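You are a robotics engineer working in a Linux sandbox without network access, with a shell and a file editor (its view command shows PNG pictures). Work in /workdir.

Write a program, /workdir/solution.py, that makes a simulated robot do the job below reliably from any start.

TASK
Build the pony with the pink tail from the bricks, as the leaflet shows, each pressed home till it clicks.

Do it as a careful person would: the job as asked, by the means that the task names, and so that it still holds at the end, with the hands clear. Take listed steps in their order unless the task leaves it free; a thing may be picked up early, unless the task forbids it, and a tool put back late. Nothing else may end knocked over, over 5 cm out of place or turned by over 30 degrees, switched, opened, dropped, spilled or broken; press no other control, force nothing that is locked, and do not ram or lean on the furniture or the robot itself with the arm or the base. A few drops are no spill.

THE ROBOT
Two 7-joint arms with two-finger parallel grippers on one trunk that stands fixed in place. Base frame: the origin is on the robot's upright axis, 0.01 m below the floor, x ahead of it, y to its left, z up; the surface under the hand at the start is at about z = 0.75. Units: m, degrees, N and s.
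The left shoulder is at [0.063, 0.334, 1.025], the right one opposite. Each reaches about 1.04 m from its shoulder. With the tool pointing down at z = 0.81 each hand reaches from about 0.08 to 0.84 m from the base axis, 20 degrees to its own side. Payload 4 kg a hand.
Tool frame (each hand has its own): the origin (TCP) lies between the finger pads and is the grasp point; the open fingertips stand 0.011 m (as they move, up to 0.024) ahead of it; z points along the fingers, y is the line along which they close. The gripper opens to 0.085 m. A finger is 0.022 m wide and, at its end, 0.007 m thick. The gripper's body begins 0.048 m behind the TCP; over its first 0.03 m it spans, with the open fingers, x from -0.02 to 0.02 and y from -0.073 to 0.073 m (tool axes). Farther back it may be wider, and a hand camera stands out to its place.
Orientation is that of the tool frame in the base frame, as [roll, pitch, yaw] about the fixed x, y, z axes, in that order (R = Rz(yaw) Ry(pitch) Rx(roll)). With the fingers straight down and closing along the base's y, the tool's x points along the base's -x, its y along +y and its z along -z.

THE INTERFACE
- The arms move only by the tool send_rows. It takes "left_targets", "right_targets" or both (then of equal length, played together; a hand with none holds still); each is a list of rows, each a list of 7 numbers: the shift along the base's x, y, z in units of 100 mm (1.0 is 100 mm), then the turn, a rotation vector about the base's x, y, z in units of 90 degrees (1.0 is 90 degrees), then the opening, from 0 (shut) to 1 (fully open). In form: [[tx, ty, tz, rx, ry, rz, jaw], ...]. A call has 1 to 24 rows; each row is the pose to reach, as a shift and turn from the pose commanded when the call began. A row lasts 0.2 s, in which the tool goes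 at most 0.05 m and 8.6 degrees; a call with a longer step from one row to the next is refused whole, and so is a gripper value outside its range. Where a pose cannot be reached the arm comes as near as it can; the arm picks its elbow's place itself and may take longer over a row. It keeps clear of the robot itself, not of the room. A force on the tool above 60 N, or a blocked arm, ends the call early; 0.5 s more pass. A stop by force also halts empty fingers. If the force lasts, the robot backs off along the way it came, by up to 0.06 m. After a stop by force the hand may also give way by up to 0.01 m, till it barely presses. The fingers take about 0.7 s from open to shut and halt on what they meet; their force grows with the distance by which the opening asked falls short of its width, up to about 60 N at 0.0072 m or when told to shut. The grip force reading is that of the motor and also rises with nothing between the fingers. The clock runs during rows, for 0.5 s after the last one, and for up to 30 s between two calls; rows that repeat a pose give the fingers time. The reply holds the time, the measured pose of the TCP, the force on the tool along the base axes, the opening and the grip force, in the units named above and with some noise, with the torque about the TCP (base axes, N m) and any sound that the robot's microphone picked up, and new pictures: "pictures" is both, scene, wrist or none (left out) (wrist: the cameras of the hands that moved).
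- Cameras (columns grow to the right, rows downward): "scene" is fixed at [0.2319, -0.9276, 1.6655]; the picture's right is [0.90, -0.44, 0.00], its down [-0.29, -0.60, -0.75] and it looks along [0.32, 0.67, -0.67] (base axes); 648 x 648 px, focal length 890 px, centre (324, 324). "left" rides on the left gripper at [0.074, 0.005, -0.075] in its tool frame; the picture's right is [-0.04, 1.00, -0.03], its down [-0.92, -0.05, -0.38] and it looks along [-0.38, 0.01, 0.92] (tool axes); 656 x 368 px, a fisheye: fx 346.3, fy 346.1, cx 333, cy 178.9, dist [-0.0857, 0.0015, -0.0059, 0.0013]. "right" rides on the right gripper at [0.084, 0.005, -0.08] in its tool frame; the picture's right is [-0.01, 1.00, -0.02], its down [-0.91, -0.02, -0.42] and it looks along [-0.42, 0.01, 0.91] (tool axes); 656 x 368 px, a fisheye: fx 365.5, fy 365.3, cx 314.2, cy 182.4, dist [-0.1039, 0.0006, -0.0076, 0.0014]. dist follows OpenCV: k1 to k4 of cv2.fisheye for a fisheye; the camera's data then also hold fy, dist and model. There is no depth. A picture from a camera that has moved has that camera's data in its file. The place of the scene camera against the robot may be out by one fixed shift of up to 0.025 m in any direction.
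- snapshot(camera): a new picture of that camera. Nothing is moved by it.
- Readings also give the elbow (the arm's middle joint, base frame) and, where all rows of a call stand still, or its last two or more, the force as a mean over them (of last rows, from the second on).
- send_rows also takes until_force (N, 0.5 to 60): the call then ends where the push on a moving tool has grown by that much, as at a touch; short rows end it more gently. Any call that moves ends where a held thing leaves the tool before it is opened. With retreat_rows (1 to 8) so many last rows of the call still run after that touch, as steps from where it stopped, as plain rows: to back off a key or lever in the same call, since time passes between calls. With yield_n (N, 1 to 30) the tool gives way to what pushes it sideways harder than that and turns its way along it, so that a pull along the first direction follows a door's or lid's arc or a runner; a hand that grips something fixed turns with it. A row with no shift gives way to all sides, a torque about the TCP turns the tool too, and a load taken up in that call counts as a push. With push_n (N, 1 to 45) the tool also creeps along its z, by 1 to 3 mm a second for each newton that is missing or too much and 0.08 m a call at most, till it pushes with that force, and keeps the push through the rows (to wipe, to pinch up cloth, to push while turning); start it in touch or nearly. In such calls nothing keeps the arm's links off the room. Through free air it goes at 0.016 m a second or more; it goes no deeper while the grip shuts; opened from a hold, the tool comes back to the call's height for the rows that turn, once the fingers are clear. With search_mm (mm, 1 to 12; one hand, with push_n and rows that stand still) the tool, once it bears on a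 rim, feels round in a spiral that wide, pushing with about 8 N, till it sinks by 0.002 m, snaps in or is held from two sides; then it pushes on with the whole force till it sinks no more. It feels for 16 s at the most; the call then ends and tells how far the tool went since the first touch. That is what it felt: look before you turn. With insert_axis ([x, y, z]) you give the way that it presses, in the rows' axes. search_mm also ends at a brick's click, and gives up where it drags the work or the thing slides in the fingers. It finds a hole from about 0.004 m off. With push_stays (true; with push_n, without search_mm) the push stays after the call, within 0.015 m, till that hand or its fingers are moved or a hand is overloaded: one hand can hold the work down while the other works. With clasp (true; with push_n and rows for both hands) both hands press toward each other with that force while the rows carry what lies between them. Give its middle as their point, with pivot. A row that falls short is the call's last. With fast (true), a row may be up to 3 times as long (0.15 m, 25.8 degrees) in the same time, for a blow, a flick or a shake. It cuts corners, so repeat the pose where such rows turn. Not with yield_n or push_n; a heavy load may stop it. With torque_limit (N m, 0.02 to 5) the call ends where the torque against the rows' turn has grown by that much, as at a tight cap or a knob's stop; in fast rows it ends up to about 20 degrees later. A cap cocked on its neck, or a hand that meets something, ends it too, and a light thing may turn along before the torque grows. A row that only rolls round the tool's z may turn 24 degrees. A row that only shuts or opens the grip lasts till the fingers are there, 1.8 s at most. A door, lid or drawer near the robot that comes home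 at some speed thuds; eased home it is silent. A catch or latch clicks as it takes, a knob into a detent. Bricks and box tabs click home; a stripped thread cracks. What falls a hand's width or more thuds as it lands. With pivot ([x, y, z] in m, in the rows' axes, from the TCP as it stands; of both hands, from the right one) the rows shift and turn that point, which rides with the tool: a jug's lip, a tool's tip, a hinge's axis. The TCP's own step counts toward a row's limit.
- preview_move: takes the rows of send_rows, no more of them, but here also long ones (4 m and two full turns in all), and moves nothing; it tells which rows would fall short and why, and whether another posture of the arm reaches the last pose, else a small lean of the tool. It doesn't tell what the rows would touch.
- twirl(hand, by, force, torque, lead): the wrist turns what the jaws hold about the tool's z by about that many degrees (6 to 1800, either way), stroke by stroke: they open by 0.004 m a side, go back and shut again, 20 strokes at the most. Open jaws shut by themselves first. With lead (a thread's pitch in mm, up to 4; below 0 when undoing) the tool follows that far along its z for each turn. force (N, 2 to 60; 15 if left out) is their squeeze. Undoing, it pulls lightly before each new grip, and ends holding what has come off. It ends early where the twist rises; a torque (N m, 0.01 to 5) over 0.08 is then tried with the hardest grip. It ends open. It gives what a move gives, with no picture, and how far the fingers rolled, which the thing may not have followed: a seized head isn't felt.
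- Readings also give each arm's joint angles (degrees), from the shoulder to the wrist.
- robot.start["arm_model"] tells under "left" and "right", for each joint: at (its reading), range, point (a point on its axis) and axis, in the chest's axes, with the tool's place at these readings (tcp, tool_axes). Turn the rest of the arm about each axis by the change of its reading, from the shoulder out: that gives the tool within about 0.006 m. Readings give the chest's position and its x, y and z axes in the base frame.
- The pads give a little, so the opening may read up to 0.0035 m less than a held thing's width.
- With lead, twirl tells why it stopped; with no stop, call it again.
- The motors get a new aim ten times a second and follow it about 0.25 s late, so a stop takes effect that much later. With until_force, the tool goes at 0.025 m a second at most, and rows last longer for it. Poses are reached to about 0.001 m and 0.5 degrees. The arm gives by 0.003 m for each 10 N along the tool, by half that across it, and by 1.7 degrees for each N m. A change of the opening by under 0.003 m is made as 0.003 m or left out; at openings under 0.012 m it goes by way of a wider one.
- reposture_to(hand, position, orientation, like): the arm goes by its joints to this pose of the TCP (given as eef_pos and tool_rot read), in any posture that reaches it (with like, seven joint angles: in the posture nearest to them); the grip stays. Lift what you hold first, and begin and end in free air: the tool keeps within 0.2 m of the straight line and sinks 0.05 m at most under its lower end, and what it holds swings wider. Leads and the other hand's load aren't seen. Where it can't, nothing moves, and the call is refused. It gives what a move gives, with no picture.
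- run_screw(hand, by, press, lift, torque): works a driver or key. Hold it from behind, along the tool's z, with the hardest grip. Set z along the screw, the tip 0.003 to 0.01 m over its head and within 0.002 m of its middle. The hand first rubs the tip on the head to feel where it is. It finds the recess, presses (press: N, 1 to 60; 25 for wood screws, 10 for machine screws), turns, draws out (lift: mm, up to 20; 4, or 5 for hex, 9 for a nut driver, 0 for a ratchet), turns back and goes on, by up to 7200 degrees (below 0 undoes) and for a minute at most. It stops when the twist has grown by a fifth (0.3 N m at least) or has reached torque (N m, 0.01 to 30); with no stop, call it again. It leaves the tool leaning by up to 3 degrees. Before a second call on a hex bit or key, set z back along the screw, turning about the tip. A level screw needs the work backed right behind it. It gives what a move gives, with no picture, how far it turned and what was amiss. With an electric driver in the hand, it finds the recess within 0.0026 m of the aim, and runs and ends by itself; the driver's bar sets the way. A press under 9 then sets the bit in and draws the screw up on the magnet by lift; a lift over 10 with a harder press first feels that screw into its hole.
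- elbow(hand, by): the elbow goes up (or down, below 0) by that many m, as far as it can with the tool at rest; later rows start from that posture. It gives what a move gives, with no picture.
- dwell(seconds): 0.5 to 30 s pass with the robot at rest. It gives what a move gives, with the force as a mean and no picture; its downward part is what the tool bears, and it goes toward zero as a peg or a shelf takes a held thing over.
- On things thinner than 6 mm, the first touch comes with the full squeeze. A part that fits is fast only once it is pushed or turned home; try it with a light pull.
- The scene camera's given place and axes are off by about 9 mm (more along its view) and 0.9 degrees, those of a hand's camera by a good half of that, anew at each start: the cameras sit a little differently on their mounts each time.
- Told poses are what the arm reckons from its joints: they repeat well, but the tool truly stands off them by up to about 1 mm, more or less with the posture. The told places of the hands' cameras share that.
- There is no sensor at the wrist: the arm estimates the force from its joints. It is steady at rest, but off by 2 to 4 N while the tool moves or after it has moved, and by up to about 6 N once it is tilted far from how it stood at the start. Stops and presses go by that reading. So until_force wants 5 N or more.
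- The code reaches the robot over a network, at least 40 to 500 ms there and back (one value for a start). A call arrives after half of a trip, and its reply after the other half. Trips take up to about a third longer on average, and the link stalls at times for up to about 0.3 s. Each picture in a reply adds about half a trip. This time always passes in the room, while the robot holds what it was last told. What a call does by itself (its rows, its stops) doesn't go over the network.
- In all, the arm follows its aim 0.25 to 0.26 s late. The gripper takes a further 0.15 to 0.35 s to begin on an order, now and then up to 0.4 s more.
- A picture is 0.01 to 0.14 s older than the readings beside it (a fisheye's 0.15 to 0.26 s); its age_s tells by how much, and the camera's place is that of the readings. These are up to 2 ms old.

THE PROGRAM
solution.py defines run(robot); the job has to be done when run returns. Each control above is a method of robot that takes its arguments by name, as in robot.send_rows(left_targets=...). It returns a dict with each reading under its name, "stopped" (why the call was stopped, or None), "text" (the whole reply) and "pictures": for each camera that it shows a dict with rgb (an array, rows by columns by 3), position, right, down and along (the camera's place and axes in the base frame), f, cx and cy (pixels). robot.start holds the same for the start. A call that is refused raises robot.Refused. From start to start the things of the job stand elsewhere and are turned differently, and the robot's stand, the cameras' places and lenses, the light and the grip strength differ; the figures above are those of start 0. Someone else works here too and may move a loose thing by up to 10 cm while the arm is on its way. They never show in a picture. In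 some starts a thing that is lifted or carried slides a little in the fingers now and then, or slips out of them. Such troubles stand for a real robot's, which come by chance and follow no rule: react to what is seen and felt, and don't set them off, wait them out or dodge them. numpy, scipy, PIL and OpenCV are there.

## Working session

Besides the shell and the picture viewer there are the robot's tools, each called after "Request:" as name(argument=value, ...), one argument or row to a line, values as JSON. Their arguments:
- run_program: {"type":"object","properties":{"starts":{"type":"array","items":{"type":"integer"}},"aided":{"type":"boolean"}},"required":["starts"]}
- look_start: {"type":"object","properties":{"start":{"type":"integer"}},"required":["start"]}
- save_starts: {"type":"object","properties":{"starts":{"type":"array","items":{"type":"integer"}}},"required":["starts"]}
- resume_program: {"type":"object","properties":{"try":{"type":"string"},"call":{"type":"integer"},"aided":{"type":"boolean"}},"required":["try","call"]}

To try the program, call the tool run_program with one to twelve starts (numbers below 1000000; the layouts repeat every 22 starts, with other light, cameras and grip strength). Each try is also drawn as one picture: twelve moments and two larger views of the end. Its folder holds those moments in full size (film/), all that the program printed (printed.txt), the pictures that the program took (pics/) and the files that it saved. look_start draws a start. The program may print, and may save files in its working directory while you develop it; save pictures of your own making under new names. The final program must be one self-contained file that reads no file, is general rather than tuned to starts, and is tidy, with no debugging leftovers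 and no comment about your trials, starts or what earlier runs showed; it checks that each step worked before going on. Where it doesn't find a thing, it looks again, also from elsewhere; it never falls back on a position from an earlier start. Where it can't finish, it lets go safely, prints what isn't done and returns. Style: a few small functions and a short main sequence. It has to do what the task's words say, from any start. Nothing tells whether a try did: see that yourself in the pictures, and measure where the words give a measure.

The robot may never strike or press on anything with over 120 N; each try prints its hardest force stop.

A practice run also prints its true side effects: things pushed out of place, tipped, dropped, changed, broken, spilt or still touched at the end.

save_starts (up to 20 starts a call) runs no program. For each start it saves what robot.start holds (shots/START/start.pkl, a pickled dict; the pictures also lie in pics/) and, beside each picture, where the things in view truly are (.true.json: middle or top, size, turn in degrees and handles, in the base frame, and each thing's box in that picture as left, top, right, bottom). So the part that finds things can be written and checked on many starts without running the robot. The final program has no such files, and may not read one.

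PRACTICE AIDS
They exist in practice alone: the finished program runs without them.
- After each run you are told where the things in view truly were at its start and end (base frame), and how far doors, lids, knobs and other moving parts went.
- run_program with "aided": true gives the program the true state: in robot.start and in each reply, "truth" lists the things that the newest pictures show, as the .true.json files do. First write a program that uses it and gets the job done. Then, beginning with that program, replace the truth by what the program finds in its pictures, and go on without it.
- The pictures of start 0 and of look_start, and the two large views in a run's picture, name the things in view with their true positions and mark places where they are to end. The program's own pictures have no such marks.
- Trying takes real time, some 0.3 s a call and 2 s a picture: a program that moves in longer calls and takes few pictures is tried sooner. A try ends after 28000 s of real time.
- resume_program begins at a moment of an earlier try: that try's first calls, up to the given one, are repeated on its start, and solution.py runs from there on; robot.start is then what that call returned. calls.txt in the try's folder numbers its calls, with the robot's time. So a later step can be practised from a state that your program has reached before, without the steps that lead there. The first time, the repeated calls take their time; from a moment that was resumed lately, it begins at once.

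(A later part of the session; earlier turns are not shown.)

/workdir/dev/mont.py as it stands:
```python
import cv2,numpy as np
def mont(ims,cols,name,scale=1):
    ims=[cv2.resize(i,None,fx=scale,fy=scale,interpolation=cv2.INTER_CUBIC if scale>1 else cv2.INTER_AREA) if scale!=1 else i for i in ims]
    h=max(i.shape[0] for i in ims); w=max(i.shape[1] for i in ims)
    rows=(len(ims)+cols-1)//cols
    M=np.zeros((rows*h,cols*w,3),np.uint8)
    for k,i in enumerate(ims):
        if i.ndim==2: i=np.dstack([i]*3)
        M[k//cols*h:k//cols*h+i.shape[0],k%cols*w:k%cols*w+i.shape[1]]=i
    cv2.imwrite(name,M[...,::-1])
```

```bash
cd /workdir && cat dev/p3.py
```

```text
# ---------------------------------------------------------------- what is where

class Bench:
    """The arms, and what they have seen of the table."""

    def __init__(self, robot):
        self.arms = [Arm(robot, "left"), Arm(robot, "right")]
        self.base = pose([0.68, 0, 0.745], -90)  # a first guess, till it is seen
        self.built = []  # poses in the base plate's frame
        self.loose = []
        self.vacated = []
        self.leaflet = np.empty((0, 3))
        self.focus = self.base[:3, 3]  # where a hand was last at work

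    @property
    def table(self):
        return self.base[2, 3]

    def model(self):
        return [Piece("green", BASE, self.base)] + [piece.at(self.base @ piece.place) for piece in self.built]

    def obstacles(self, without=None):
        """Points on the leaflet and on the pieces, and over the other things to the right of them all."""
        edge = min((spot[1] for spot in self.vacated + [piece.middle for piece in self.loose]), default=-1) - 0.085
        others = lattice([0.5, edge - 0.1, self.table + 0.04], [1.0, edge, self.table + 0.12], 0.03)
        pieces = [piece.points for piece in self.model() + self.loose if piece is not without]
        return np.vstack([self.leaflet, others, *pieces])

    def floor(self, piece, without):
        """The height of what the piece lies on."""
        points = self.obstacles(without) - piece.foot
        under = points[(norm(points[:, :2], axis=1) < 0.02) & (points[:, 2] < 0.006)]
        return (under + piece.foot)[:, 2].max(initial=self.table)

    def gap_to_model(self, piece):
        return min(part.gap(piece.points).min() for part in self.model())

    def stands(self, piece):
        return piece.place[2, 2] > 0.9995 and abs(piece.place[2, 3] - self.table) < 0.002

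    def missing(self):
        kinds = list(KIT)
        for piece in self.built + self.loose + [arm.held for arm in self.arms if arm.held]:
            kinds.remove(piece.kind)
        return kinds


def travel(bench, arm, goal):
    """Sends the other arm home, then takes this hand to the goal by a short way that leaves room."""
    for other in bench.arms:
        if other is not arm and distance(other.pose, other.home) > 0.02 and goal is not arm.home:
            send_home(bench, other)
    obstacles = bench.obstacles()

    def cost(way):
        path = arm.path(way, 0.02)
        gaps = np.array([room(hand, max(arm.opening, arm.width), obstacles) for hand in path])
        if arm.held:
            gaps = np.minimum(gaps, [arm.held.at(hand @ arm.held.place).gap(obstacles).min() for hand in path])
        return len(path) + np.sum((np.maximum(0.03 - gaps, 0) / 0.008) ** 4)

    def raised(hand, level, farthest):
        return arm.within_reach(shifted(hand, [min(0, farthest - hand[0, 3]), 0, max(0, level - hand[2, 3])]))

    arm.move(*min(([raised(arm.aim, bench.table + height, farthest), raised(goal, bench.table + height, farthest), goal]
                   for height in (0.085, 0.11, 0.17, 0.23, 0.28) for farthest in (1.0, 0.7)), key=cost))


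def send_home(bench, arm):
    with suppress(Trouble):
        travel(bench, arm, arm.home)
    arm.go_home()


def view_from(bench, arm, goal):
    travel(bench, arm, arm.within_reach(goal))
    if not arm.held and arm.opening < FULL_OPENING:
        arm.set_opening(FULL_OPENING)
    return arm.look(arm.bodies() + [bench.leaflet[bench.leaflet[:, 2] > bench.table + 0.03]])


def see_base(bench, arm, view, guess, play=ON_TABLE):
    """Updates the base plate's pose if the view shows it near the guess."""
    view.hide(arm.bodies() + [apply(guess, piece.points) for piece in bench.built])
    place = fit_base(view, guess, play)
    if place is not None:
        bench.base = pose([*place[:2, 3], bench.table if play is ON_TABLE else place[2, 3]], yaw_of(place))
    return place


def spot_base(bench, arm, view, play):
    """Like see_base, wherever the view has the base plate."""
    for guess in base_guesses(view, bench.table):
        yaw = yaw_of(bench.base) + wrap(yaw_of(guess) - yaw_of(bench.base), 180)
        middle = view.on_level(view.project(guess[:3, 3]), bench.table) if play is ON_TABLE else guess[:3, 3]
        place = see_base(bench, arm, view, pose(middle, yaw), play)
        if place is not None:
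            return place
    return see_base(bench, arm, view, bench.base) if bench.built else None


def find_base(bench, arm, play=ON_TABLE):
    for ahead, aside in [(-0.06, 0), (0, 0.1), (0, -0.1), (-0.14, 0.08), (-0.14, -0.08), (0.03, 0)]:
        view = view_from(bench, arm, tool(bench.base[:3, 3] + [ahead, aside, 0.24], 0, 24))
        if spot_base(bench, arm, view, play) is not None:
            return
    raise Trouble("the base plate wasn't found")


def calibrate(bench, arm):
    """Finds how the hand's camera truly sits, by looking at the base plate from several sides."""
    sightings = []
    find_base(bench, arm, ANYHOW)
    for heading, tilt, away in 3 * [(-90, 40, 0.19), (-45, 55, 0.21), (-35, 15, 0.17), (0, 30, 0.24), (20, 50, 0.2)]:
        view = view_from(bench, arm, arm.aimed_at(bench.base[:3, 3], heading * arm.side, tilt, away))
        place = spot_base(bench, arm, view, ANYHOW)
        if place is None:
            find_base(bench, arm, ANYHOW)
            continue
        sightings.append((view.told, place))
        if len(sightings) >= 5:
            mount, base, misfit = solve_mount(sightings[-5:])
            if misfit < 0.002:
                arm.mount, bench.base = mount, base
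                return base[2, 3]
    raise Trouble(f"the {arm.name} camera's pictures of the base plate don't agree")


def look_down(bench, arm, x, y):
    return view_from(bench, arm, tool([x, y, bench.table + 0.21], 0, 24 if x < 0.75 else 32))


def look_over_table(bench, ahead, aside):
    return [look_down(bench, bench.arms[y < 0], x + ahead, y + aside * np.sign(y))
            for y in (0.3, 0.1, -0.1, -0.3) for x in (0.52, 0.64, 0.76)[::1 if y in (0.3, -0.1) else -1]]


def look_around(bench, spot):
    middle = np.clip([spot[0] - 0.04, spot[1]], [0.52, -0.4], [0.76, 0.4])
    return [look_down(bench, bench.arms[int(spot[1] < 0)], x, y)
            for x, y in middle + [(-0.05, 0.06), (0.04, 0.06), (0.04, -0.06), (-0.05, -0.06)]]


def take_stock(bench, views, efforts):
    """Forgets the loose pieces that the views don't bear out, and looks for the missing ones."""
    bench.loose = [piece for piece in bench.loose
                   if all(likeness(*pair) > 0.35 for pair in witnesses(views, piece)[:1])]
    for effort in efforts:
        if bench.missing():
            bench.loose += find_pieces(views, bench.missing(), bench.model() + bench.loose, effort)


def survey(bench, views, efforts):
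    """Looks over the table, from other places each time, while a piece is missing."""
    for offset in [(0, 0), (-0.07, 0.1), (0.04, -0.09)]:
        if bench.missing():
            views = views + look_over_table(bench, *offset)
            take_stock(bench, views, efforts)


def read_leaflet(bench):
    """Notes where the leaflet stands, and returns the colours that it gives for PEG_PLACES."""
    arm, found = bench.arms[1], []
    for ahead, aside in [(-0.02, -0.12), (-0.08, -0.22), (-0.02, 0), (-0.12, -0.05), (0.02, -0.25)]:
        view = view_from(bench, arm, tool(bench.base[:3, 3] + [ahead, aside, 0.21], 0, 55))
        found += panels(view, bench.table)
        if found:
            break
    else:
        raise Trouble("the leaflet's picture from above wasn't found")
    bench.leaflet = leaflet_points(found[0][1])
    for heading in (-8, 8):
        found += panels(view_from(bench, arm, arm.aimed_at(found[0][1].mean(axis=0), heading, 58, 0.24)), bench.table)
    bench.leaflet = leaflet_points(max(found, key=lambda panel: panel[0])[1])
    return peg_colours(found)


def get_ready(bench):
    """Finds the base plate, the leaflet and the pieces; returns the steps as pieces on the base plate."""
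    for arm in bench.arms:
        arm.go_home()
    bench.base[2, 3] = np.mean([calibrate(bench, arm) for arm in bench.arms])
    parts = PONY + [(colour, PEG, *place) for colour, place in zip(read_leaflet(bench), PEG_PLACES)]
    survey(bench, [], [UPRIGHT])
    return [Piece(colour, shape, pose([(col - 4.5) * PITCH, (row - 2.5) * PITCH, (level + 1) * PLATE]))
            for colour, shape, col, row, level in parts]


# ---------------------------------------------------------------- planning a move

def free_spots(bench, without=None):
    """Roomy places on the table among those where the pieces lay."""
    points = bench.obstacles(without)[:, :2]
    spots = bench.vacated + ([without.middle] if without else [])
    spots = spots + [(a + b) / 2 for a, b in combinations(spots + [piece.middle for piece in bench.loose], 2)]
    chosen = []
    for spot in sorted(spots, key=lambda spot: abs(spot[0] - 0.6) + 0.3 * abs(spot[1])):
        if norm(points - spot[:2], axis=1).min() > 0.055 and all(norm((spot - other)[:2]) > 0.1 for other in chosen):
            chosen.append(np.array([*spot[:2], bench.table]))
    return chosen[:4]


def neighbours(bench, step):
    """The built pieces that the step's piece has to slide down along, from tail to head."""
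    beside = [piece for piece in bench.built if piece.gap(step.middle) < step.shape.half[0] + 0.002
              and piece.place[2, 3] + piece.shape.height > step.place[2, 3] + 0.001]
    return sorted(beside, key=lambda piece: piece.middle[0])


def seat_holds(bench, step):
    seat = step.at(bench.base @ step.place)
    return holds(bench.arms, seat, grips(step.shape, True), bench.obstacles(), 0.008, bool(neighbours(bench, step)))


def first_holds(bench, piece, without):
    """The holds for taking a piece that stands, or for tipping one that has fallen over."""
    if piece.place[2, 2] < 0.6:
        choices = tipping_grips(piece, bench.floor(piece, without))
    else:
        choices = grips(piece.shape) if bench.stands(piece) else []
    return holds(bench.arms, piece, choices, bench.obstacles(without))


def table_holds(bench, arm, held, width, tilt, without=None):
    """The holds that bring a piece, given in the tool frame, down on a free spot with the hand at that tilt."""
    hand, obstacles = tool([0, 0, 0], 0, tilt), bench.obstacles(without)
    piece, grip = held.at(hand @ held.place), [("down", inv(held.place), width, 0)]
    lift = max(0, piece.foot[2] - apply(hand, [[-PAD, 0, fingertip(width)], [PAD, 0, fingertip(width)]])[:, 2].min())
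    return [hold for spot, yaw in product(free_spots(bench, without), range(0, 360, 30))
            for hold in holds([arm], piece.set_on(spot + lift * UP, yaw), grip, obstacles).values()]


def detours(bench, first, seats):
    """Cost, first hold and last hold of the moves that put the piece down in a handier pose."""
    tilt = sum(TIPPING_LEANS) - tilt_of(first.hand) if first.kind == "tip" else tilt_of(first.hand)
    for last in table_holds(bench, first.arm, first.piece.at(inv(first.grip)), first.width, tilt, first.piece):
        nexts = first_holds(bench, last.piece, first.piece)
        rest = [cheapest_move(nexts, seats)[0]] + [hold.cost for hold in nexts.values() if hold.kind == "tip"]
        yield first.cost + last.cost + 3 + min(*rest, 10 if first.kind == "tip" else 30), first, last


def plan(bench, pieces, seats):
    """The first and the last hold of the best move that brings one of the pieces to a seat, or nearer to it."""
    starts = [first_holds(bench, piece, piece) for piece in pieces]
    moves = [cheapest_move(options, seats) for options in starts]
    if all(move[0] > 12 for move in moves):
        for piece, options in zip(pieces, starts):
            options |= holds(bench.arms, piece, pinches(piece, bench.floor(piece, piece)), bench.obstacles(piece))
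            for arm in bench.arms:
                first = cheapest(hold for hold in options.values() if hold.arm is arm)
                moves += detours(bench, first, seats) if first else []
    return min(moves, key=lambda move: move[0])[1:]


# ---------------------------------------------------------------- handling a piece

def withdraw(hold, part=1.0):
    arm = hold.arm
    arm.move(shifted(arm.aim, 0.01 * UP), shifted(arm.aim, part * hold.back), step=0.01)


def look_closely(bench, piece, view):
    """The piece's exact pose, if it lies as it was thought to."""
    guesses = [piece.set_on(piece.foot, turn).place for turn in (0, -7, 7)]
    piece = piece.at(fit(view, piece.shape, guesses, 0.008))
    rival = max((fit_at(view, piece.at(turn), piece.foot) for turn in rests(piece.shape)), key=lambda p: merit(view, p))
    if merit(view, rival) > max(merit(view, piece), 0) + 0.01 and norm(turn_between(piece.place, rival.place)) > 10:
        bench.loose.append(rival)
        raise Trouble(f"the {piece} lies differently")
    if support(view, piece.shape, piece.place) < (0.5 if bench.stands(piece) else 0.25):
        raise Trouble(f"the {piece} is no longer where it was")
    return piece.place


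def pick_up(bench, hold):
    arm, piece = hold.arm, hold.piece
    arm.opening = hold.width + 0.014
    travel(bench, arm, hold.hover)
    bench.loose.remove(piece)
    hand = look_closely(bench, piece, arm.look()) @ hold.grip
    arm.move(shifted(hand, 0.6 * hold.back))
    arm.move(hand, step=0.005, until_force=12)
    arm.set_opening(piece.shape.height + STUD_HEIGHT - 0.001 if endwise(hold.grip) else 0)
    if arm.width < 0.004 or abs(arm.width - hold.width) > (0.025 if hold.kind == "pinch" else 0.003):
        arm.set_opening(hold.width + 0.014)
        raise Trouble(f"the fingers missed the {piece}")
    arm.held = piece.at(inv(hold.grip))
    bench.vacated.append(piece.middle)
    withdraw(hold, 0.6)


def let_go(hold, spare):
    hold.arm.held = None
    hold.arm.set_opening(hold.arm.width + spare)
    withdraw(hold)


def put_down(bench, hold):
    travel(bench, hold.arm, hold.hover)
    hold.arm.send(hold.arm.path([shifted(hold.hand, 0.01 * UP), hold.hand], 0.005), until_force=10)
    let_go(hold, 0.014)
    bench.focus = hold.piece.middle
    if bench.stands(hold.piece):
        bench.loose.append(hold.piece)


def finger_hold(bench, piece):
    obstacles = bench.obstacles()
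    return cheapest(holds(bench.arms, piece, touches(piece.shape), obstacles[piece.gap(obstacles) > 0.005], 0).values())


def put_finger_on(bench, piece):
    """Sets the shut fingertips on top of a piece of the model."""
    hold = finger_hold(bench, piece)
    if not hold:
        raise Trouble(f"no finger gets at the {piece}")
    hold.arm.opening, hold.arm.clicks = 0, 0
    travel(bench, hold.arm, hold.hover)
    before = bench.base
    if see_base(bench, hold.arm, hold.arm.look(), before) is None:
        raise Trouble("the base plate is no longer where it was")
    hold.arm.move(bench.base @ inv(before) @ hold.hand, step=0.005, until_force=10)
    return hold


def draw_base_near(bench):
    """Draws the base plate toward the robot by its near studs, so that the head's far side turns to the right arm."""
    along = np.clip(round((yaw_of(bench.base) + 115) / 6), -4, 4) * PITCH
    hold = put_finger_on(bench, Piece("green", FLAT, bench.base @ pose([along, -2 * PITCH, 0])))
    pull = -0.03 * bench.base[:3, 1]
    hold.arm.send(hold.arm.path([shifted(hold.arm.aim, part * pull - 0.006 * UP) for part in (0, 1)], 0.003))
    withdraw(hold)
    bench.base = shifted(bench.base, pull / 2)
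    find_base(bench, hold.arm)


def see_held(arm, view):
    """Updates the held piece's pose in the fingers."""
    shape = arm.held.shape
    play = (0.01, 0.003, 0.001, 0.003, 0.01, 0.1 if shape is ROUND else 0.01)
    place = refine(view, shape, search(view, shape, [arm.pose @ arm.held.place], 0.008)[0], play, arm.heading(arm.pose))
    if support(view, shape, place) < 0.3:
        raise Trouble(f"the {arm.held} sits badly in the fingers")
    arm.held = arm.held.at(inv(arm.pose) @ place)


def seated_hand(bench, arm, step):
    """Looks at the held piece and the base plate; returns the hand's pose with the piece home."""
    view = arm.look()
    see_held(arm, view)
    if see_base(bench, arm, view, bench.base) is None:
        raise Trouble("the base plate is no longer where it was")
    seat, now = bench.base @ step.place, arm.pose @ arm.held.place
    turn = yaw_of(now) - yaw_of(seat)
    return seat @ pose(yaw=turn - wrap(turn, step.shape.period or 1e-6)) @ inv(arm.held.place)


def way_down(bench, step):
    """Offsets from the seat along which the piece goes down; the first is clear of its neighbours.

    It closes up to a neighbour only below that one's edge. Between two, it brushes the taller to miss the other.
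    """
    beside = neighbours(bench, step)
    if not beside:
        return np.outer([0.0085, 0.001], UP)
    away = bench.base[:3, :3] @ unit((step.middle - beside[-1].middle) * [1, 1, 0])
    low = min(7.5, 1000 * beside[0].shape.height - 1.6)
    offsets = [(2, 18), (-2.3, 17), (-2.3, 9)] if len(beside) > 1 else [(2, 8.5), (2, low), (-0.3, low - 0.2)]
    return np.array([*offsets, (-0.3, 1)]) @ [away, UP] / 1000


def has_caught(bench, arm, step):
    """Raises the piece a little; if the model comes along, sets it back and says so."""
    down = arm.aim
    arm.move(shifted(down, 0.007 * UP))
    view = arm.look(arm.bodies() + [piece.points for piece in bench.model()[1:]])
    place = fit(view, BASE, [bench.base, shifted(bench.base, 0.006 * UP)], 0.007, ANYHOW)
    caught = ((place - bench.base) @ step.place)[2, 3] > 0.0035
    if caught:
        arm.move(down)
    return caught


def press_home(bench, step, hold):
    """Lowers the piece and presses; if it only stands on the studs, tries a little aside. Tells whether it clicked."""
    arm, offsets = hold.arm, way_down(bench, step)
    force, probe = {PEG: (21, 7), BEAM: (33, 17)}.get(step.shape, (26, 13))
    travel(bench, arm, hold.hover)
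    hand = seated_hand(bench, arm, step)
    arm.move(shifted(hand, offsets[0] * [1, 1, 0] + hold.back))
    for count in range(18):
        arm.move(shifted(hand, offsets[0]), step=0.005, until_force=10)
        nudge = pose(yaw=45 + 137.5 * count)[:3, 0] * 0.00055 * np.sqrt(count % 9)
        hand, arm.clicks = shifted(seated_hand(bench, arm, step), nudge), 0
        arm.send(arm.path([shifted(hand, offset) for offset in offsets], 0.002))
        sunk = arm.press(force, probe)
        if arm.clicks > 0 or has_caught(bench, arm, step):
            if arm.clicks <= 0 and sunk < 0.002:
                arm.press(force)
            bench.built.append(step)
            let_go(hold, 0.009)
            return arm.clicks > 0
        if sunk > 0.002:
            break
    raise Trouble(f"the {step} doesn't go onto its studs")


def press_with_finger(bench, step):
    """For a piece that slid in the fingers before it clicked."""
    for _ in range(2):
        hold = put_finger_on(bench, step.at(bench.base @ step.place))
        hold.arm.press(42)
        withdraw(hold)
        if hold.arm.clicks > 0:
            return True
    bench.built.remove(step)
    bench.loose.append(step.at(shifted(bench.base @ step.place, STUD_HEIGHT * UP)))
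    raise Trouble(f"the {step} isn't on its studs")


# ---------------------------------------------------------------- the job

def advance(bench, step):
    """Does the next thing that brings the step's piece toward its seat, and tells whether it is home now."""
    far = bench.base[0, 3] > 0.6
    if step in bench.built:
        if not far or finger_hold(bench, step.at(bench.base @ step.place)):
            return press_with_finger(bench, step)
        draw_base_near(bench)
        return False
    strays = [piece for piece in bench.loose if bench.gap_to_model(piece) < 0.008]
    pieces = strays[:1] or [piece for piece in bench.loose if piece.kind == step.kind]
    seats = {} if strays else seat_holds(bench, step)
    first, last = plan(bench, pieces, seats)
    awkward = not strays and all(hold.cost > 9 for hold in seats.values())
    if far and (awkward or (not first and bench.gap_to_model(pieces[0]) < 0.06)):
        draw_base_near(bench)
        return False
    if not first:
        bench.loose.remove(pieces[0])
        raise Trouble(f"no hand gets at the {pieces[0]}")
    pick_up(bench, first)
    if last.kind != "down":
        return press_home(bench, step, last)
    put_down(bench, last)
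    if first.kind == "tip":
        send_home(bench, first.arm)
    return False


def set_aside(bench, arm):
    """Puts the held piece down on a free spot."""
    tilt = tilt_of(inv(arm.held.place) if arm.held.place[2, 2] < -0.4 else arm.aim)
    with suppress(Trouble):
        find_base(bench, arm)
    hold = arm.held and cheapest(table_holds(bench, arm, arm.held, arm.width, tilt))
    if not hold:
        raise Trouble("a piece couldn't be put down")
    put_down(bench, hold)


def back_off(bench):
    """Draws the working hand back, sets down what it holds and sends it home."""
    for arm in bench.arms:
        if distance(arm.pose, arm.home) < 0.02 and not arm.held:
            continue
        bench.focus = apply(arm.pose, 0.03 * UP)
        if not arm.held and arm.width > arm.opening + 0.004:
            arm.set_opening(min(arm.width + 0.009, FULL_OPENING))
        try:
            arm.move(arm.within_reach(shifted(arm.aim, 0.03 * UP - 0.02 * arm.aim[:3, 2])), step=0.01)
            if arm.held:
                set_aside(bench, arm)
        finally:
            send_home(bench, arm)


def recover(bench):
    """Backs off and looks again, first where the hand was and then, while a piece is missing, everywhere."""
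    back_off(bench)
    find_base(bench, bench.arms[int(bench.focus[1] < 0)])
    views = look_around(bench, bench.focus)
    take_stock(bench, views, [FALLEN])
    survey(bench, views, [FALLEN, PERCHED, LEANING])


def add(bench, step):
    """Works at one step of the leaflet till its piece has clicked home."""
    upset = False
    for _ in range(18):
        try:
            if upset or step.kind in bench.missing():
                recover(bench)
            upset = False
            if step not in bench.built and all(piece.kind != step.kind for piece in bench.loose):
                break
            if advance(bench, step):
                return
        except Trouble as trouble:
            print(f"Trying again: {trouble}.")
            upset = True
    raise Trouble(f"the {step} " + ("wasn't found" if step.kind in bench.missing() else "couldn't be pressed home"))


def run(robot):
    bench = Bench(robot)
    try:
        for step in get_ready(bench):
            add(bench, step)
        print("The pony is built: every piece has clicked home.")
    except Trouble as trouble:
        left = Counter(KIT) - Counter(piece.kind for piece in bench.built)
        names = ", ".join(f"{colour} {shape.name}" for colour, shape in left.elements())
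        print(f"The pony isn't finished: {trouble}. Still to go on: {names or 'nothing else'}.")
    with suppress(Trouble):
        back_off(bench)
```

```bash
cd /workdir && sed -n 325,345p dev/p1.py; cat dev/dbg.py; cat dev/mkexp.py; cat dev/ed.py
```

```text
    """The guesses, each shifted along the table by up to reach to where it fits best, the likeliest first."""
    cell = 0.001
    centre = apply(guesses[0], shape.half[2] * UP)
    size, slack = int((norm(shape.half) + 0.016) / cell), int(reach / cell)
    grid = level_grid(centre, 2 * (2 * (size + slack) + 1), cell / 2)
    dy, dx = np.gradient(view.sample(grid), cell / 2 / view.pixel_size(centre), axis=(0, 1))
    xx, yy, xy = (np.mean(a * b, axis=2) for a, b in ((dx, dx), (dy, dy), (dx, dy)))
    power = xx + yy + FAINT ** 2
    field = np.dstack([(xx - yy) / power, 2 * xy / power, np.full_like(xx, -0.1)]) * view.shows(grid)[..., None]
    field = cv2.resize(cv2.GaussianBlur(field.astype(np.float32), (0, 0), 1), None, fx=0.5, fy=0.5)
    results = []
    for guess in guesses:
        points, tangents, lengths, _, _ = visible_edges(shape, guess, view.eye)
        sight = points - view.eye
        flat = view.eye + sight * (centre[2] - view.eye[2]) / sight[:, 2:]
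        x, y = np.clip(np.round((flat - centre)[:, :2] / cell).astype(int), -size, size).T + size
        nx, ny = unit(np.cross(sight, tangents)[:, :2]).T
        template = np.zeros((2 * size + 1, 2 * size + 1, 3), np.float32)
        np.add.at(template, (y, x), np.column_stack([nx * nx - ny * ny, 2 * nx * ny, nx ** 0]) * lengths[:, None])
        _, best, _, (x, y) = cv2.minMaxLoc(cv2.matchTemplate(field, template, cv2.TM_CCORR))
        results.append((best, shifted(guess, [(x - slack) * cell, (y - slack) * cell, 0])))


# ---------------------------------------------------------------- DEV ONLY
import pickle, traceback, time
LOG = open('log.txt', 'w'); PICS = []; CALLS = []; LAST = {}
def log(*a): print(*a, file=LOG, flush=True)
def mm(v, n=1): return np.round(np.array(v) * 1000, n).tolist()
def eul(m): return np.round(Rotation.from_matrix(m[:3, :3]).as_euler('xyz', degrees=True), 1).tolist()
class Spy:
    def __init__(s, r): s.r = r; s.start = r.start; s.Refused = r.Refused; s.n = 0
    def __getattr__(s, name):
        def call(**kw):
            r = getattr(s.r, name)(**kw); s.n += 1; LAST['n'] = s.n
            h = kw.get('hand') or ('left' if 'left_targets' in kw else 'right')
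            if h + '_eef_pos' not in r: return r
            o = {k: v for k, v in kw.items() if k in ('until_force', 'push_n', 'pictures')}
            log(f"   #{s.n} t{r['clock']} {name[:4]} {h[0]} {o} p{mm(r[h+'_eef_pos'])} F{r[h+'_contact_force']} w{r[h+'_grip_width']} j{[round(j) for j in r[h+'_joint angles']]} ez{r[h+'_elbow'][2]:.2f}", 'HEARD ' + r['heard'] if r.get('heard') else '', 'STOP ' + r['stopped'][:110] if r['stopped'] else {k: str(v)[:130] for k, v in r.items() if not k.startswith(('left', 'right', 'chest', 'stop')) and k not in ('text', 'pictures', 'truth', 'clock', 'heard')} or '')
            CALLS.append((s.n, name, kw, {k: v for k, v in r.items() if k not in ('pictures', 'text', 'truth')}))
            for p in (r.get('pictures') or {}).values():
                PICS.append(dict({k: v for k, v in p.items() if k != 'rgb'}, n=s.n, hand=h, tcp=pose(r[h+'_eef_pos'], *r[h+'_tool_rot'][::-1]), width=r[h+'_grip_width'], truth=r.get('truth')))
            return r
        return call
def spy(name, before=None, after=None):
    f = globals()[name]
    def g(*a, **k):
        c = before(*a, **k) if before else None
        r = f(*a, **k)
        if after: after(r, c, *a, **k)
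        return r
    globals()[name] = g
def note(*a): PICS[-1].setdefault('fits', []).append(a)
def hs(h): return f"{h.arm.name} {h.kind if isinstance(h.kind, str) else ''} az{h.arm.heading(h.hand):.0f} tilt{tilt_of(h.hand):.0f} reach{norm(h.arm.to_wrist(h.hand)):.3f} cost{h.cost:.1f} at{mm(h.piece.foot,0)} up{h.piece.place[2,2]:.2f}"
spy('plan', lambda *a: time.time(), lambda r, c, b, *a: log('NOPLAN') if not r[0] else log('PLAN', len(b.built), r[0].piece, '|', hs(r[0]), '->', hs(r[1]), 'REGRASP' if r[1].kind == 'down' else 'final', round(time.time() - c), 's'))
spy('solve_mount', after=lambda r, c, s: log('MOUNT', mm(r[0][:3, 3]), mm(r[1][:3, 3]), round(yaw_of(r[1]), 1), mm(r[2])))
spy('peg_colours', after=lambda r, c, f: log('PEGS', ''.join(c[0] for c in r), len(f)))
spy('find_pieces', lambda *a: time.time(), lambda r, c, v, w, k, e: log('FIND effort', e, len(v), 'views', round(time.time() - c), 's', len(r), 'of', len(w), [f"{p} {mm(p.foot, 0)} {p.place[2, :3].round(1)} {[round(float(likeness(*q)), 2) for q in witnesses(v, p)]}" for p in r] if e else ''))
def _held(r, c, arm, view, *a):
    w = arm.held.at(arm.pose @ arm.held.place); note(w.shape.name, w.place, view.pose)
    log('  held', mm(arm.held.place[:3, 3]), 'change', mm((arm.held.place - c)[:3, 3]), np.round(turn_between(c, arm.held.place), 1), 'like %.2f' % likeness(view, w))
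spy('see_held', lambda arm, *a: arm.held.place, _held)
def _base(r, c, view, guess, play):
    note(BASE.name, guess if r is None else r, view.pose)
    log('  base', 'NONE sup %.2f' % support(view, BASE, refine(view, BASE, guess)) if r is None else f"{mm(r[:3, 3])} {yaw_of(r):.2f} change {mm((r - guess)[:3, 3])} sup {support(view, BASE, r):.2f}", 'seen %.2f' % view.shows(apply(guess, body_points(BASE))).mean())
spy('fit_base', after=_base)
spy('seated_hand', after=lambda r, c, *a: log('  seat', *mm(r[:3, 3])))
spy('put_finger_on', after=lambda r, c, b, p: log('FINGER', p, hs(r)))
_press = Arm.press
def press(s, *f):
    log('  press'); r = _press(s, *f); log('  pressed'); return r
Arm.press = press
_look = Arm.look
def look(s, *a):
    v = _look(s, *a); PICS[-1]['mount'] = s.mount; return v
Arm.look = look
_init = Trouble.__init__
Trouble.__init__ = lambda s, *a: (log('TROUBLE', *a), _init(s, *a))[1]
_run = run
def run(robot):
    t = time.time()
    try: _run(Spy(robot))
    except BaseException: log('CRASH', traceback.format_exc())
    log('END', round(time.time() - t), 's', len(PICS), 'pics')
    pickle.dump((robot.start.get('arm_model'), CALLS), open('calls.pkl', 'wb'))
    pickle.dump(PICS, open('meta.pkl', 'wb'))
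# mkexp.py RUN CALL NBUILT expfile : solution.py = dev build + state at that call + experiment
from common import *
run,n,k,ef=sys.argv[1],int(sys.argv[2]),int(sys.argv[3]),sys.argv[4]
d=glob.glob(f'runs/{run}')[0]; M=[p for p in pickle.load(open(d+'/meta.pkl','rb')) if p['n']<=n]
base=[f[1] for p in M for f in p.get('fits',[]) if f[0]=='base plate'][-1]
import re
ms=[re.match(r'MOUNT \[.*?\] (\[.*?\]) (\S+)',l) for l in open(d+'/log.txt') if l.startswith('MOUNT')]
cal=np.mean([eval(m[1]) for m in ms],axis=0)/1000
if [p for p in M if any(f[0]=='base plate' for f in p.get('fits',[]))][-1]['mount'][0,3]==0: base=pose(cal,float(ms[-1][2]))
base[2,3]=cal[2]
held=[inv(p['tcp'])@f[1] for p in M for f in p.get('fits',[]) if f[0]!='base plate'][-1:]
pegs=[l.split()[1] for l in open(d+'/log.txt') if l.startswith('PEGS')][0]
corners=[f for p in load(run)[12:17] for f in panels(View(p,p['mount']),base[2,3])][-1][1]
import re
vac=[(np.array(eval(x))/1000).tolist() for x in re.findall(r'PLAN .*?at(\[.*?\])',open(d+'/log.txt').read().split(f'#{n} ')[0])]
s=open('dev/sol.py').read()+f'''
MOUNTS={ {h:m.tolist() for h,m in mounts(M).items()} }
BASE0=pose({base[:3,3].tolist()},{yaw_of(base)})
HELD0=np.array({[h.tolist() for h in held]})
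NAMES=dict(r='red',y='yellow',b='blue')
STEPS=[Piece(c,s,pose([(col-4.5)*PITCH,(row-2.5)*PITCH,(lv+1)*PLATE])) for c,s,col,row,lv in PONY+[(NAMES[c],PEG,*p) for c,p in zip("{pegs}",PEG_PLACES)]]
def restore(robot):
    b=Bench(robot); b.base=BASE0; b.built=STEPS[:{k}]; b.leaflet=leaflet_points(np.array({corners.tolist()})); b.vacated=list(np.array({vac}))
    for a in b.arms: a.mount=np.array(MOUNTS[a.name])
    return b
'''+open(ef).read()+open('dev/dbg.py').read()
open('solution.py','w').write(s)
def sub(s,a,b):
    assert s.count(a)==1,(s.count(a),a); return s.replace(a,b)
def between(s,a,b,new):
    i=s.index(a); j=s.index(b,i) if b else len(s); return s[:i]+new+s[j:]
```

```bash
cd /workdir && cat dev/t_122.py; cat dev/t_sway.py; cat dev/pecks.py; cat dev/summ.py; ls; ls tries 2>/dev/null | tail -30
```

```text
from common import *
M=load('031_start122'); table=0.7455
views=[]
for p in M:
    if 453<=p['n']<=540:
        v=View(p,p['mount']); v.n=p['n']; views.append(v)
v=views[0]; at=v.on_level([932-656,232],table+0.008); print(at)
ims=[]
for v in views:
    for s in busy_spots(v,table):
        if norm((s-at)[:2])<0.03:
            t=tint(v.sample(s-0.004*UP+circle(8)[None]*0.005))
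            print(v.n,(s-at).round(4),'shows',v.shows(s+circle(8)*0.025).all(),'doubt',np.median(colour_doubts(t)['yellow']).round(2),np.median(t,axis=(0,1)).round(2))
            for turn in rests(PEG):
                pc=fit_at(v,Piece('yellow',PEG,turn),s-SPOT_HEIGHT*UP)
                print('    ',pc.place[2,2].round(),'sup %.2f like %.2f'%(support(v,PEG,pc.place),likeness(v,pc)),[round(float(likeness(*q)),2) for q in witnesses(views,pc)])
            ims.append(crop(v,PEG,pc.place,25,8))
mont(ims,4,'/workdir/m.png')
from common import *
import re
from multiprocessing import Pool
parts=PONY+[('x',PEG,*p) for p in PEG_PLACES]
STEPS=[Piece(c,s,pose([(col-4.5)*PITCH,(row-2.5)*PITCH,(lv+1)*PLATE])) for c,s,col,row,lv in parts]
def bodies(p,held,sh):
    parts=[lattice(*box,1)*[1,s,1] for box in hand_boxes(p['width'])[:3] for s in (1,-1)]
    return [apply(p['tcp'],q) for q in parts]+[apply(held,body_points(sh))]
def one(run):
    M={p['n']:p for p in load(run)}
    out=[]; on=False; n=0
    for l in open(f'/workdir/runs/{run}/log.txt'):
        if l.startswith('PLAN'):
            st=int(l.split()[1]); on='final' in l; k=0
        elif l.startswith('   #'):
            n=int(l.split()[0][1:]); z=eval(re.search(r' p(\[.*?\])',l)[1])[2]
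            if on and k>1 and 'click' in l: out[-1]['ok']=True
        elif l.startswith(('TROUBLE','FINGER')): on=False
        elif on and l.strip()=='pressed': out[-1]['over']=z-seatz
        elif on and l.startswith('  seat'):
            seatz=float(l.split()[3])
            p=M[n]; S=STEPS[st]; f={a:pl for a,pl,_ in p['fits']}; held=f[S.shape.name]; B=f['base plate']
            model=[Piece('green',BASE,B)]+[q.at(B@q.place) for q in STEPS[:st]]; seat=(B@S.place)[:3,3]
            U=min(model,key=lambda q:q.gap(seat))
            v=View(p,p['mount'],bodies(p,held,S.shape)+[q.points for q in model if q.middle[2]>seat[2]])
            r=refine(v,U.shape,U.place,(0.003,0.003,0.0002,1e-5,1e-5,0.003))
            k+=1; d=(r-U.place)[:2,3]*1000; s=support(v,U.shape,r); fr=v.shows(U.points).mean()
            if k==1: d0,s0,fr0=d,s,fr; continue
            out.append(dict(run=run,st=st,k=k-2,d=d,s=s,fr=fr,d0=d0,s0=s0,fr0=fr0,ok=False,U=str(U)))
    return out
runs=[os.path.basename(r) for g in sys.argv[1:] for r in sorted(glob.glob('/workdir/runs/'+g))]
with Pool(6) as P: D=sum(P.map(one,runs),[])
pickle.dump(D,open('/workdir/data/sway.pkl','wb'))
for st in range(20):
    F=[e for e in D if e['st']==st and e['k']==0]; g=lambda k:np.array([e[k] for e in F])
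    ok=[e['over'] for e in D if e['st']==st and e['ok'] and 'over' in e]; no=[e['over'] for e in F if not e['ok'] and 'over' in e]
    print(st,F[0]['U'][:12],'frac',np.percentile(g('fr'),[0,50,100]).round(2),'sup',np.percentile(g('s'),[0,50]).round(2),'|d|',np.percentile(norm(g('d'),axis=1),[50,100]).round(1),'|d-d0|',np.percentile(norm(g('d')-g('d0'),axis=1),[50,90,100]).round(1),'over ok',np.percentile(ok,[0,50,90,100]).round(1),'miss',np.round(sorted(no)[::max(1,len(no)//3)],1))
# pecks.py RUNGLOB STEP : height over the seat and force during the presses of a step
import sys,re,glob
for f in sorted(glob.glob(f'/workdir/runs/{sys.argv[1]}/log.txt')):
    on=False; o=''; seat=None
    for l in open(f):
        if l.startswith('PLAN'):
            on=l.split()[1]==sys.argv[2] and 'final' in l; seat=None
            if on: o+=' '.join(l.split('->')[1].split()[:3])+' '
        elif on and l.startswith('  seat'): seat=[float(x) for x in l.split()[1:]]; o+='|'
        elif on and l.startswith('  held'):
            c=eval(re.search(r'change (\[.*?\])',l)[1])
            if max(map(abs,c))>1: o+=f'slide{c}'
        elif on and l.startswith(('FINGER','TROUBLE')): o+=l[:7]; seat=None
        elif on and l.strip()=='pressed': seat=None
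        elif on and seat and l.startswith('   #') and '{}' in l:
            p=eval(re.search(r' p(\[.*?\])',l)[1]); F=eval(re.search(r' F(\[.*?\])',l)[1])
            o+=f" {p[2]-seat[2]:.1f}/{F[2]:.0f}{'*' if 'click' in l else ''}"
    if o: print(f.split('/')[-2],o)
# summ.py RUNGLOB : one line per run: per step pecks/click force/finger/troubles
import sys,re,glob
for f in sorted(glob.glob(f'/workdir/runs/{sys.argv[1]}/log.txt')):
    o=f.split('/')[-2]+':'; n=0; pr=False; last=None
    for l in open(f):
        if l.startswith('PLAN'):
            k=l.split()[1]; o+=(f' {k}' if k!=last else '+')+('R' if 'REGRASP' in l else ':'); last=k
        elif l.startswith('PEGS'): o+=' '+l.split()[1]
        elif l.startswith(('TROUBLE','CRASH')): o+=f' <#{n} '+' '.join(l.split()[2:])[:44]+'>'
        elif l.startswith('FINGER'): o+='D' if 'green' in l else 'F'
        elif l.startswith('END'): o+=' '+l.strip()
        elif l.strip()=='press': o+='.'
        elif l.startswith('  held'):
            m=re.search(r'change (\[.*?\]) \[(.*?)\] like (\S+)',l); c=eval(m[1]); r=[float(x) for x in m[2].split()]
            if max(map(abs,c))>1.5 or max(map(abs,r[:2]))>2: o+=f'(#{n} slide {c} {r} {m[3]})'
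        elif l.startswith('   #'):
            n=int(l.split()[0][1:]); F=eval(re.search(r' F(\[.*?\])',l)[1]); h=re.search(r'HEARD ([a-z, ]*)',l)
            if h: o+=f"{F[2]:.0f}"+h[1].strip().replace('click','*')
    print(o)
__pycache__
data
dev
m.png
m1.png
pics
runs
shots
solution.py
start0
v
```

```bash
cd /workdir && cat dev/common.py; python dev/summ.py '031_*'; grep -n "HEARD" runs/031_start129/log.txt | cut -c1-200 | tail -20; grep -h -o "HEARD [a-z, ]*" runs/0[23]*/log.txt | sort | uniq -c
```

```text
import sys,pickle,time; sys.path.insert(0,'/workdir/dev')
from sol import *
from mont import mont
CAL=pickle.load(open('/workdir/data/cal.pkl','rb'))
STARTS=(0,2,5,7,8,10,12,13,15,18,19,33)
def kind(t):
    n=t['name']; c=n.split()[0]
    sh=BASE if 'base' in n else ROUND if 'round' in n else BEAM if 'six' in n else HEAD if 'three' in n else SLOPE if 'slope' in n else FLAT if 'plate' in n else TILE if 'tile' in n else SQUARE
    return c,sh
def tpose(t): return pose([*t['centre'][:2],t['foot_top_z'][0]],t['yaw']+180*('slope' in t['name']))
def draw(im,v,sh,pl,col=(255,0,0),k=1,org=(0,0)):
    pts=visible_edges(sh,pl,v.eye)
    for q in (v.project(pts[0][~pts[4]])-org+0.5)*k-0.5:
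        x,y=int(round(q[0])),int(round(q[1]))
        if 0<=x<im.shape[1] and 0<=y<im.shape[0]: im[y:y+1+(k>2),x:x+1+(k>2)]=col
def crop(v,sh,pl,r=60,k=3,extra=(),plain=False):
    c=v.project(apply(pl,sh.half[2]*UP)).astype(int); im=cv2.copyMakeBorder(v.rgb,300,300,300,300,0)
    c=np.clip(c,-100,[756,468])
    im=cv2.resize(im[c[1]-r+300:c[1]+r+300,c[0]-r+300:c[0]+r+300],None,fx=k,fy=k,interpolation=cv2.INTER_CUBIC)
    if not plain: draw(im,v,sh,pl,(255,0,0),k,c-r)
    for s,p,col in extra: draw(im,v,s,p,col,k,c-r)
    return im
import glob,json,os
def load(run):
    """pics of a spied run, with rgb"""
    d=glob.glob(f'/workdir/runs/{run}')[0]; M=pickle.load(open(d+'/meta.pkl','rb'))
    fs=sorted((f for f in glob.glob(d+'/pics/*.png') if not os.path.basename(f).startswith('000')),key=lambda f:int(os.path.basename(f).split('_')[0]))
    fs=fs[len(fs)-len(M):]
    for p,f in zip(M,fs): p['rgb']=cv2.imread(f)[...,::-1].copy()
    return M
SH={s.name:s for s in (BASE,SQUARE,HEAD,BEAM,ROUND,SLOPE,FLAT,TILE,PEG)}
def mounts(M):
    out={}
    for p in M:
        if p.get('mount') is not None: out[p['hand']]=p['mount']
    return out
031_start113: yrryb 0:.13* 1:.16* 2:.13* 3:.8* 4:.13* 5:.14* 6:..9* 7:.29* 8R+:.13* 9:.13* 10:.14* 11:.12* 12:.13* 13:(#335 slide [-0.6, 0.5, 2.1] [0.1, 0.1, -0.3] 0.65).9* 14:-0thud <#348 pink slope slipped out of the fingers>+:.13* 15:...9* 16:......13* 17:.9* 18:.6* 19:.5* END 1267 s 109 pics
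031_start122: rybry 0:.14* 1:.9* 2:.11* 3:.10* 4:.15* 5:.15* 6R+:.9* 7:.22* 8R+:.15* 9:.14* 10:.13* 11:.13* 12:..11* 13:.10* 14R+:.14* 15:.3* 16:.4* 17RD+:D+R <#446 yellow 1x1 round brick slipped out of the fi>+:.5* 18:.5* <#673 yellow 1x1 round brick wasn't found> END 1416 s 176 pics
031_start123: yrryb 0:.8* 1:.8* 2:.8* 3:.9* 4:.7* 5:.9* 6:.8* 7:.14* 8R+:.10* 9:.8* 10:.8* 11:.9* 12:(#304 slide [-3.6, -0.2, -0.7] [-0.0, -0.1, 0.0] 0.43).9* 13:(#318 slide [-0.4, 0.2, 2.9] [-0.0, 0.4, 0.1] 0.67).9* 14R+:.9* 15:..5* 16:.6* 17:.6* 18:.8* 19:.4* END 1133 s 91 pics
031_start124: rbryy 0:.9* 1:.12* 2:.8* 3:.12* 4:.11* 5:.10* 6:.11* 7:.16* 8:.13* 9:.13* 10:.11* 11:.9* 12:.9* 13:.12* 14:....12* 15:.8* 16:.7* 17:.4* 18:..3* 19:.2* END 1115 s 95 pics
031_start125: yrbry 0:.8* 1:.10* 2:.8* 3:.8* 4:.8* 5:.8* 6R+:.7* 7:.15* 8R+:.8* 9:.11* 10:.8* 11:.7* 12R+:.9* 13:.....10* 14:...11* 15:.5* 16:.8* 17:...9* 18:.4* 19: <#516 yellow 1x1 round brick slipped out of the fi>+:.4* END 1281 s 113 pics
031_start126: rybry 0:.12* 1:.17* 2:.12* 3:.13* 4:(#149 slide [-0.4, 0.4, 2.2] [0.1, 0.3, -0.2] 0.59).18* 5:.15* 6R+:.16* 7:.28* 8:..16* 9:.15* 10:.15* 11:.14* 12:D+:D+:.16* 13:..18* 14R+: <#411 fingers missed the pink slope>+:.18* 15:0thud <#451 red 1x1 round brick slipped out of the finge>+:...............8* 16:.10* 17:..4* 18:....9* 19:.8* END 1376 s 145 pics
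031_start127: ryybr 0:.9* 1:.14* 2R+: <#112 purple 2x2 brick lies differently>+:.9* 3:.14* 4:.8* 5:.10* 6R+:...12* 7:.21* 8R+:.13* 9R <#308 fingers missed the teal plate>+:.13* 10:.11* 11:.11* 12RD+:.13* 13:.10* 14R+:...13* 15:...1* 16:...8* 17:......5* 18:.2* 19:.3* END 1229 s 131 pics
031_start128: rbyry 0:.7* 1:.14* 2:.8* 3:.9* 4:.14* 5:.8* 6:.7* 7:.22* 8R+: <#232 fingers missed the white slope>+:..5*, pop10* 9:.11* 10:.11* 11:.8* 12:.8* 13:.13* 14:.14* 15:.3* 16:.4* 17:D+:.3* 18:.4* 19:.6* END 1165 s 97 pics
031_start129: yyrbr 0:.5* 1:.6* 2:.7* 3:.6* 4:.6* 5:.7* 6R+:..10* 7: <#214 white 2x6 brick is no longer where it was>+:..10* 8R+:.12* 9:D+R+R+:.11* 10:.5* 11:.6* 12:..7* 13:.4* 14R+:.9* 15:..................13pop, pop <#603 yellow 1x1 round brick doesn't go onto its s>+:.................. <#763 yellow 1x1 round brick doesn't go onto its s>+:.................. <#923 yellow 1x1 round brick doesn't go onto its s>+:.................. <#1088 yellow 1x1 round brick doesn't go onto its s>+:..................10*, * 16:..-1thud-1thud.2* 17RD+RD+RD+:.3* 18:.4* 19:.3* END 2886 s 326 pics
031_start130: yrbyr 0:.8* 1:.9* 2:.9* 3:.7* 4:.9* 5: <#161 fingers missed the white 2x2 brick>+: <#211 white 2x2 brick slipped out of the fingers>+: <#260 white 2x2 brick slipped out of the fingers>+:.14* 6R+:.10* 7:..14* 8R+:.13* 9:..12* 10:.10* 11R+R+R+:.12* 12:.8* 13:.9* 14R+:.12* 15:.4* 16:...4* 17RD+:D+:.5* 18:.4* 19:.6* END 1725 s 169 pics
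031_start131: byyrr 0:(#73 slide [2.5, -0.1, 1.9] [0.6, -0.0, -1.2] 0.47)..30* 1: <#96 fingers missed the purple 2x2 brick>+:.9* 2:.9* 3:.8* 4:.9* 5:.15* 6:.9* 7:.21* 8: <#248 white slope slipped out of the fingers>+:..13* 9:.11* 10:.10* 11:.7* 12:(#358 slide [1.8, 0.1, 1.7] [-0.1, -0.0, 0.1] 0.67).9* 13:.12* 14R+:.20* 15:.7* 16:.5* 17:-1thud <#459 yellow 1x1 round brick slipped out of the fi>+:..6* 18:.6* 19:.5* END 1137 s 111 pics
183:   #132 t297.5 send r {} p[738.9, 36.2, 805.8] F[-0.2, 0.8, 5.7] w0.0315 j[33, 60, 2, 57, 12, 38, -30] ez1.23 HEARD click 
211:   #151 t334.9 send l {} p[748.3, 12.8, 805.3] F[2.8, -2.3, 6.1] w0.0315 j[-2, 75, -50, 47, 20, 54, 60] ez1.14 HEARD click 
239:   #170 t369.7 send r {} p[756.4, -57.6, 805.3] F[-1.7, 0.9, 7.0] w0.0315 j[20, 61, -8, 53, 14, 48, -20] ez1.23 HEARD click 
293:   #209 t446.6 send l {} p[743.9, 44.0, 825.7] F[4.0, -1.2, 10.2] w0.0315 j[0, 71, -47, 43, 23, 62, 57] ez1.16 HEARD click 
356:   #254 t553.1 send l {} p[752.1, -16.8, 825.2] F[2.7, 1.6, 10.2] w0.0315 j[-1, 80, -70, 41, 42, 61, 51] ez1.10 HEARD click 
398:   #286 t625.5 send l {} p[746.2, 15.1, 844.2] F[0.4, 1.8, 12.0] w0.0315 j[-5, 77, -68, 45, 39, 61, 51] ez1.12 HEARD click 
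465:   #338 t749.8 send r {} p[727.6, -35.9, 838.7] F[-1.0, -1.5, 10.8] w0.0315 j[3, 73, -46, 33, 18, 74, 74] ez1.15 HEARD click 
494:   #358 t786.6 send l {} p[729.4, -54.0, 843.3] F[3.3, -1.7, 5.3] w0.0315 j[-1, 77, -59, 44, 20, 55, 64] ez1.13 HEARD click 
522:   #377 t823.2 send r {} p[722.1, -62.1, 862.9] F[-0.8, -0.4, 5.7] w0.0315 j[41, 48, 24, 82, -11, 21, -15] ez1.31 HEARD click 
568:   #409 t878.7 send l {} p[725.8, -24.2, 844.7] F[1.5, 0.1, 6.8] w0.0315 j[2, 72, -48, 43, 15, 60, 63] ez1.16 HEARD click 
596:   #428 t915.6 send r {} p[725.7, -70.4, 880.3] F[0.5, -0.8, 3.8] w0.0477 j[25, 52, 2, 59, 5, 52, -22] ez1.29 HEARD click 
637:   #459 t984.5 send r {} p[728.3, -69.9, 901.6] F[-0.3, 0.3, 9.0] w0.0315 j[-6, 75, -72, 34, 35, 80, 70] ez1.14 HEARD click 
871:   #599 t1161.4 send r {} p[743.7, -69.0, 925.5] F[-1.4, -1.7, 12.8] w0.0156 j[15, 47, -12, 65, 15, 43, -11] ez1.31 HEARD pop, pop 
1913:   #1253 t2051.2 send r {} p[797.8, -55.3, 925.5] F[-3.3, 0.2, 10.0] w0.0156 j[17, 55, -10, 48, 12, 51, -8] ez1.27 HEARD click, click 
1953:   #1278 t2093.5 send r {} p[789.1, -56.2, 933.5] F[-0.4, 0.2, -0.7] w0.0156 j[15, 54, -13, 48, 12, 53, -3] ez1.27 HEARD thud 
1954:   #1279 t2094.5 send r {'pictures': 'wrist'} p[789.4, -56.2, 933.7] F[-0.4, 0.2, -0.7] w0.0156 j[15, 54, -13, 48, 12, 52, -3] ez1.27 HEARD thud 
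1962:   #1283 t2101.3 send r {} p[795.6, -47.3, 922.3] F[0.8, 0.6, 2.5] w0.0156 j[16, 56, -12, 47, 12, 52, -4] ez1.26 HEARD click 
2027:   #1327 t2276.8 send r {} p[766.5, -103.3, 782.5] F[-0.7, 2.7, 2.6] w0.0156 j[-20, 90, -65, 45, 9, 56, 90] ez1.03 HEARD click 
2054:   #1345 t2312.0 send l {} p[674.0, -39.9, 787.0] F[1.5, -0.2, 4.0] w0.0156 j[50, 60, 25, 67, -3, 38, -46] ez1.23 HEARD click 
2079:   #1361 t2342.3 send l {} p[665.0, 43.6, 788.0] F[0.5, -0.3, 3.2] w0.0156 j[18, 53, -10, 77, 5, 33, 12] ez1.28 HEARD click 
    969 HEARD click 
      1 HEARD click, click 
      6 HEARD click, pop 
      2 HEARD pop 
      1 HEARD pop, pop 
     20 HEARD thud 
      6 HEARD thud, thud 
```

```bash
cd /workdir && grep -n -i -E "pop|click|thud" runs/030_start113/calls.txt | tail -12 | cut -c1-220; n=$(grep -n -i "pop" runs/030_start113/calls.txt | head -1 | cut -d: -f1); sed -n "$((n-22)),$((n+22))p" runs/030_start113/calls.txt | cut -c1-200; cat runs/030_start113/printed.txt
```

```text
Trying again: the red 1x1 round brick isn't on its studs.
Trying again: the base plate is no longer where it was.
The pony is built: every piece has clicked home.sed: invalid option -- '2'
Usage: sed [OPTION]... {script-only-if-no-other-script} [input-file]...

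  -n, --quiet, --silent
                 suppress automatic printing of pattern space
      --debug
                 annotate program execution
  -e script, --expression=script
                 add the script to the commands to be executed
  -f script-file, --file=script-file
                 add the contents of script-file to the commands to be executed
  --follow-symlinks
                 follow symlinks when processing in place
  -i[SUFFIX], --in-place[=SUFFIX]
                 edit files in place (makes backup if SUFFIX supplied)
  -l N, --line-length=N
                 specify the desired line-wrap length for the 'l' command
  --posix
                 disable all GNU extensions.
  -E, -r, --regexp-extended
                 use extended regular expressions in the script
                 (for portability use POSIX -E).
  -s, --separate
                 consider files as separate rather than as a single,
                 continuous long stream.
      --sandbox
                 operate in sandbox mode (disable e/r/w commands).
  -u, --unbuffered
                 load minimal amounts of data from the input files and flush
                 the output buffers more often
  -z, --null-data
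                 separate lines by NUL characters
      --help     display this help and exit
      --version  output version information and exit

If no -e, --expression, -f, or --file option is given, then the first
non-option argument is taken as the sed script to interpret.  All
remaining arguments are names of input files; if no input files are
specified, then the standard input is read.

GNU sed home page: <https://www.gnu.org/software/sed/>.
General help using GNU software: <https://www.gnu.org/gethelp/>.
```

```bash
cd /workdir && ls runs/030_start113; wc -l runs/030_start113/calls.txt; sed -n 440,450p runs/030_start113/calls.txt | cut -c1-250; grep -rl "pop" runs/030_start113 --include=*.txt --include=*.json --include=*.jsonl | head
```

```text
calls.txt
film
film.png
pics
printed.txt
solution.py
638 runs/030_start113/calls.txt
440 957.9 s send_rows
441 959.2 s send_rows
442 962.1 s send_rows
443 963.4 s send_rows
444 964.6 s send_rows
445 966.0 s send_rows
446 967.2 s send_rows
447 968.5 s send_rows
448 970.4 s send_rows
449 971.5 s send_rows
450 972.8 s send_rows
```

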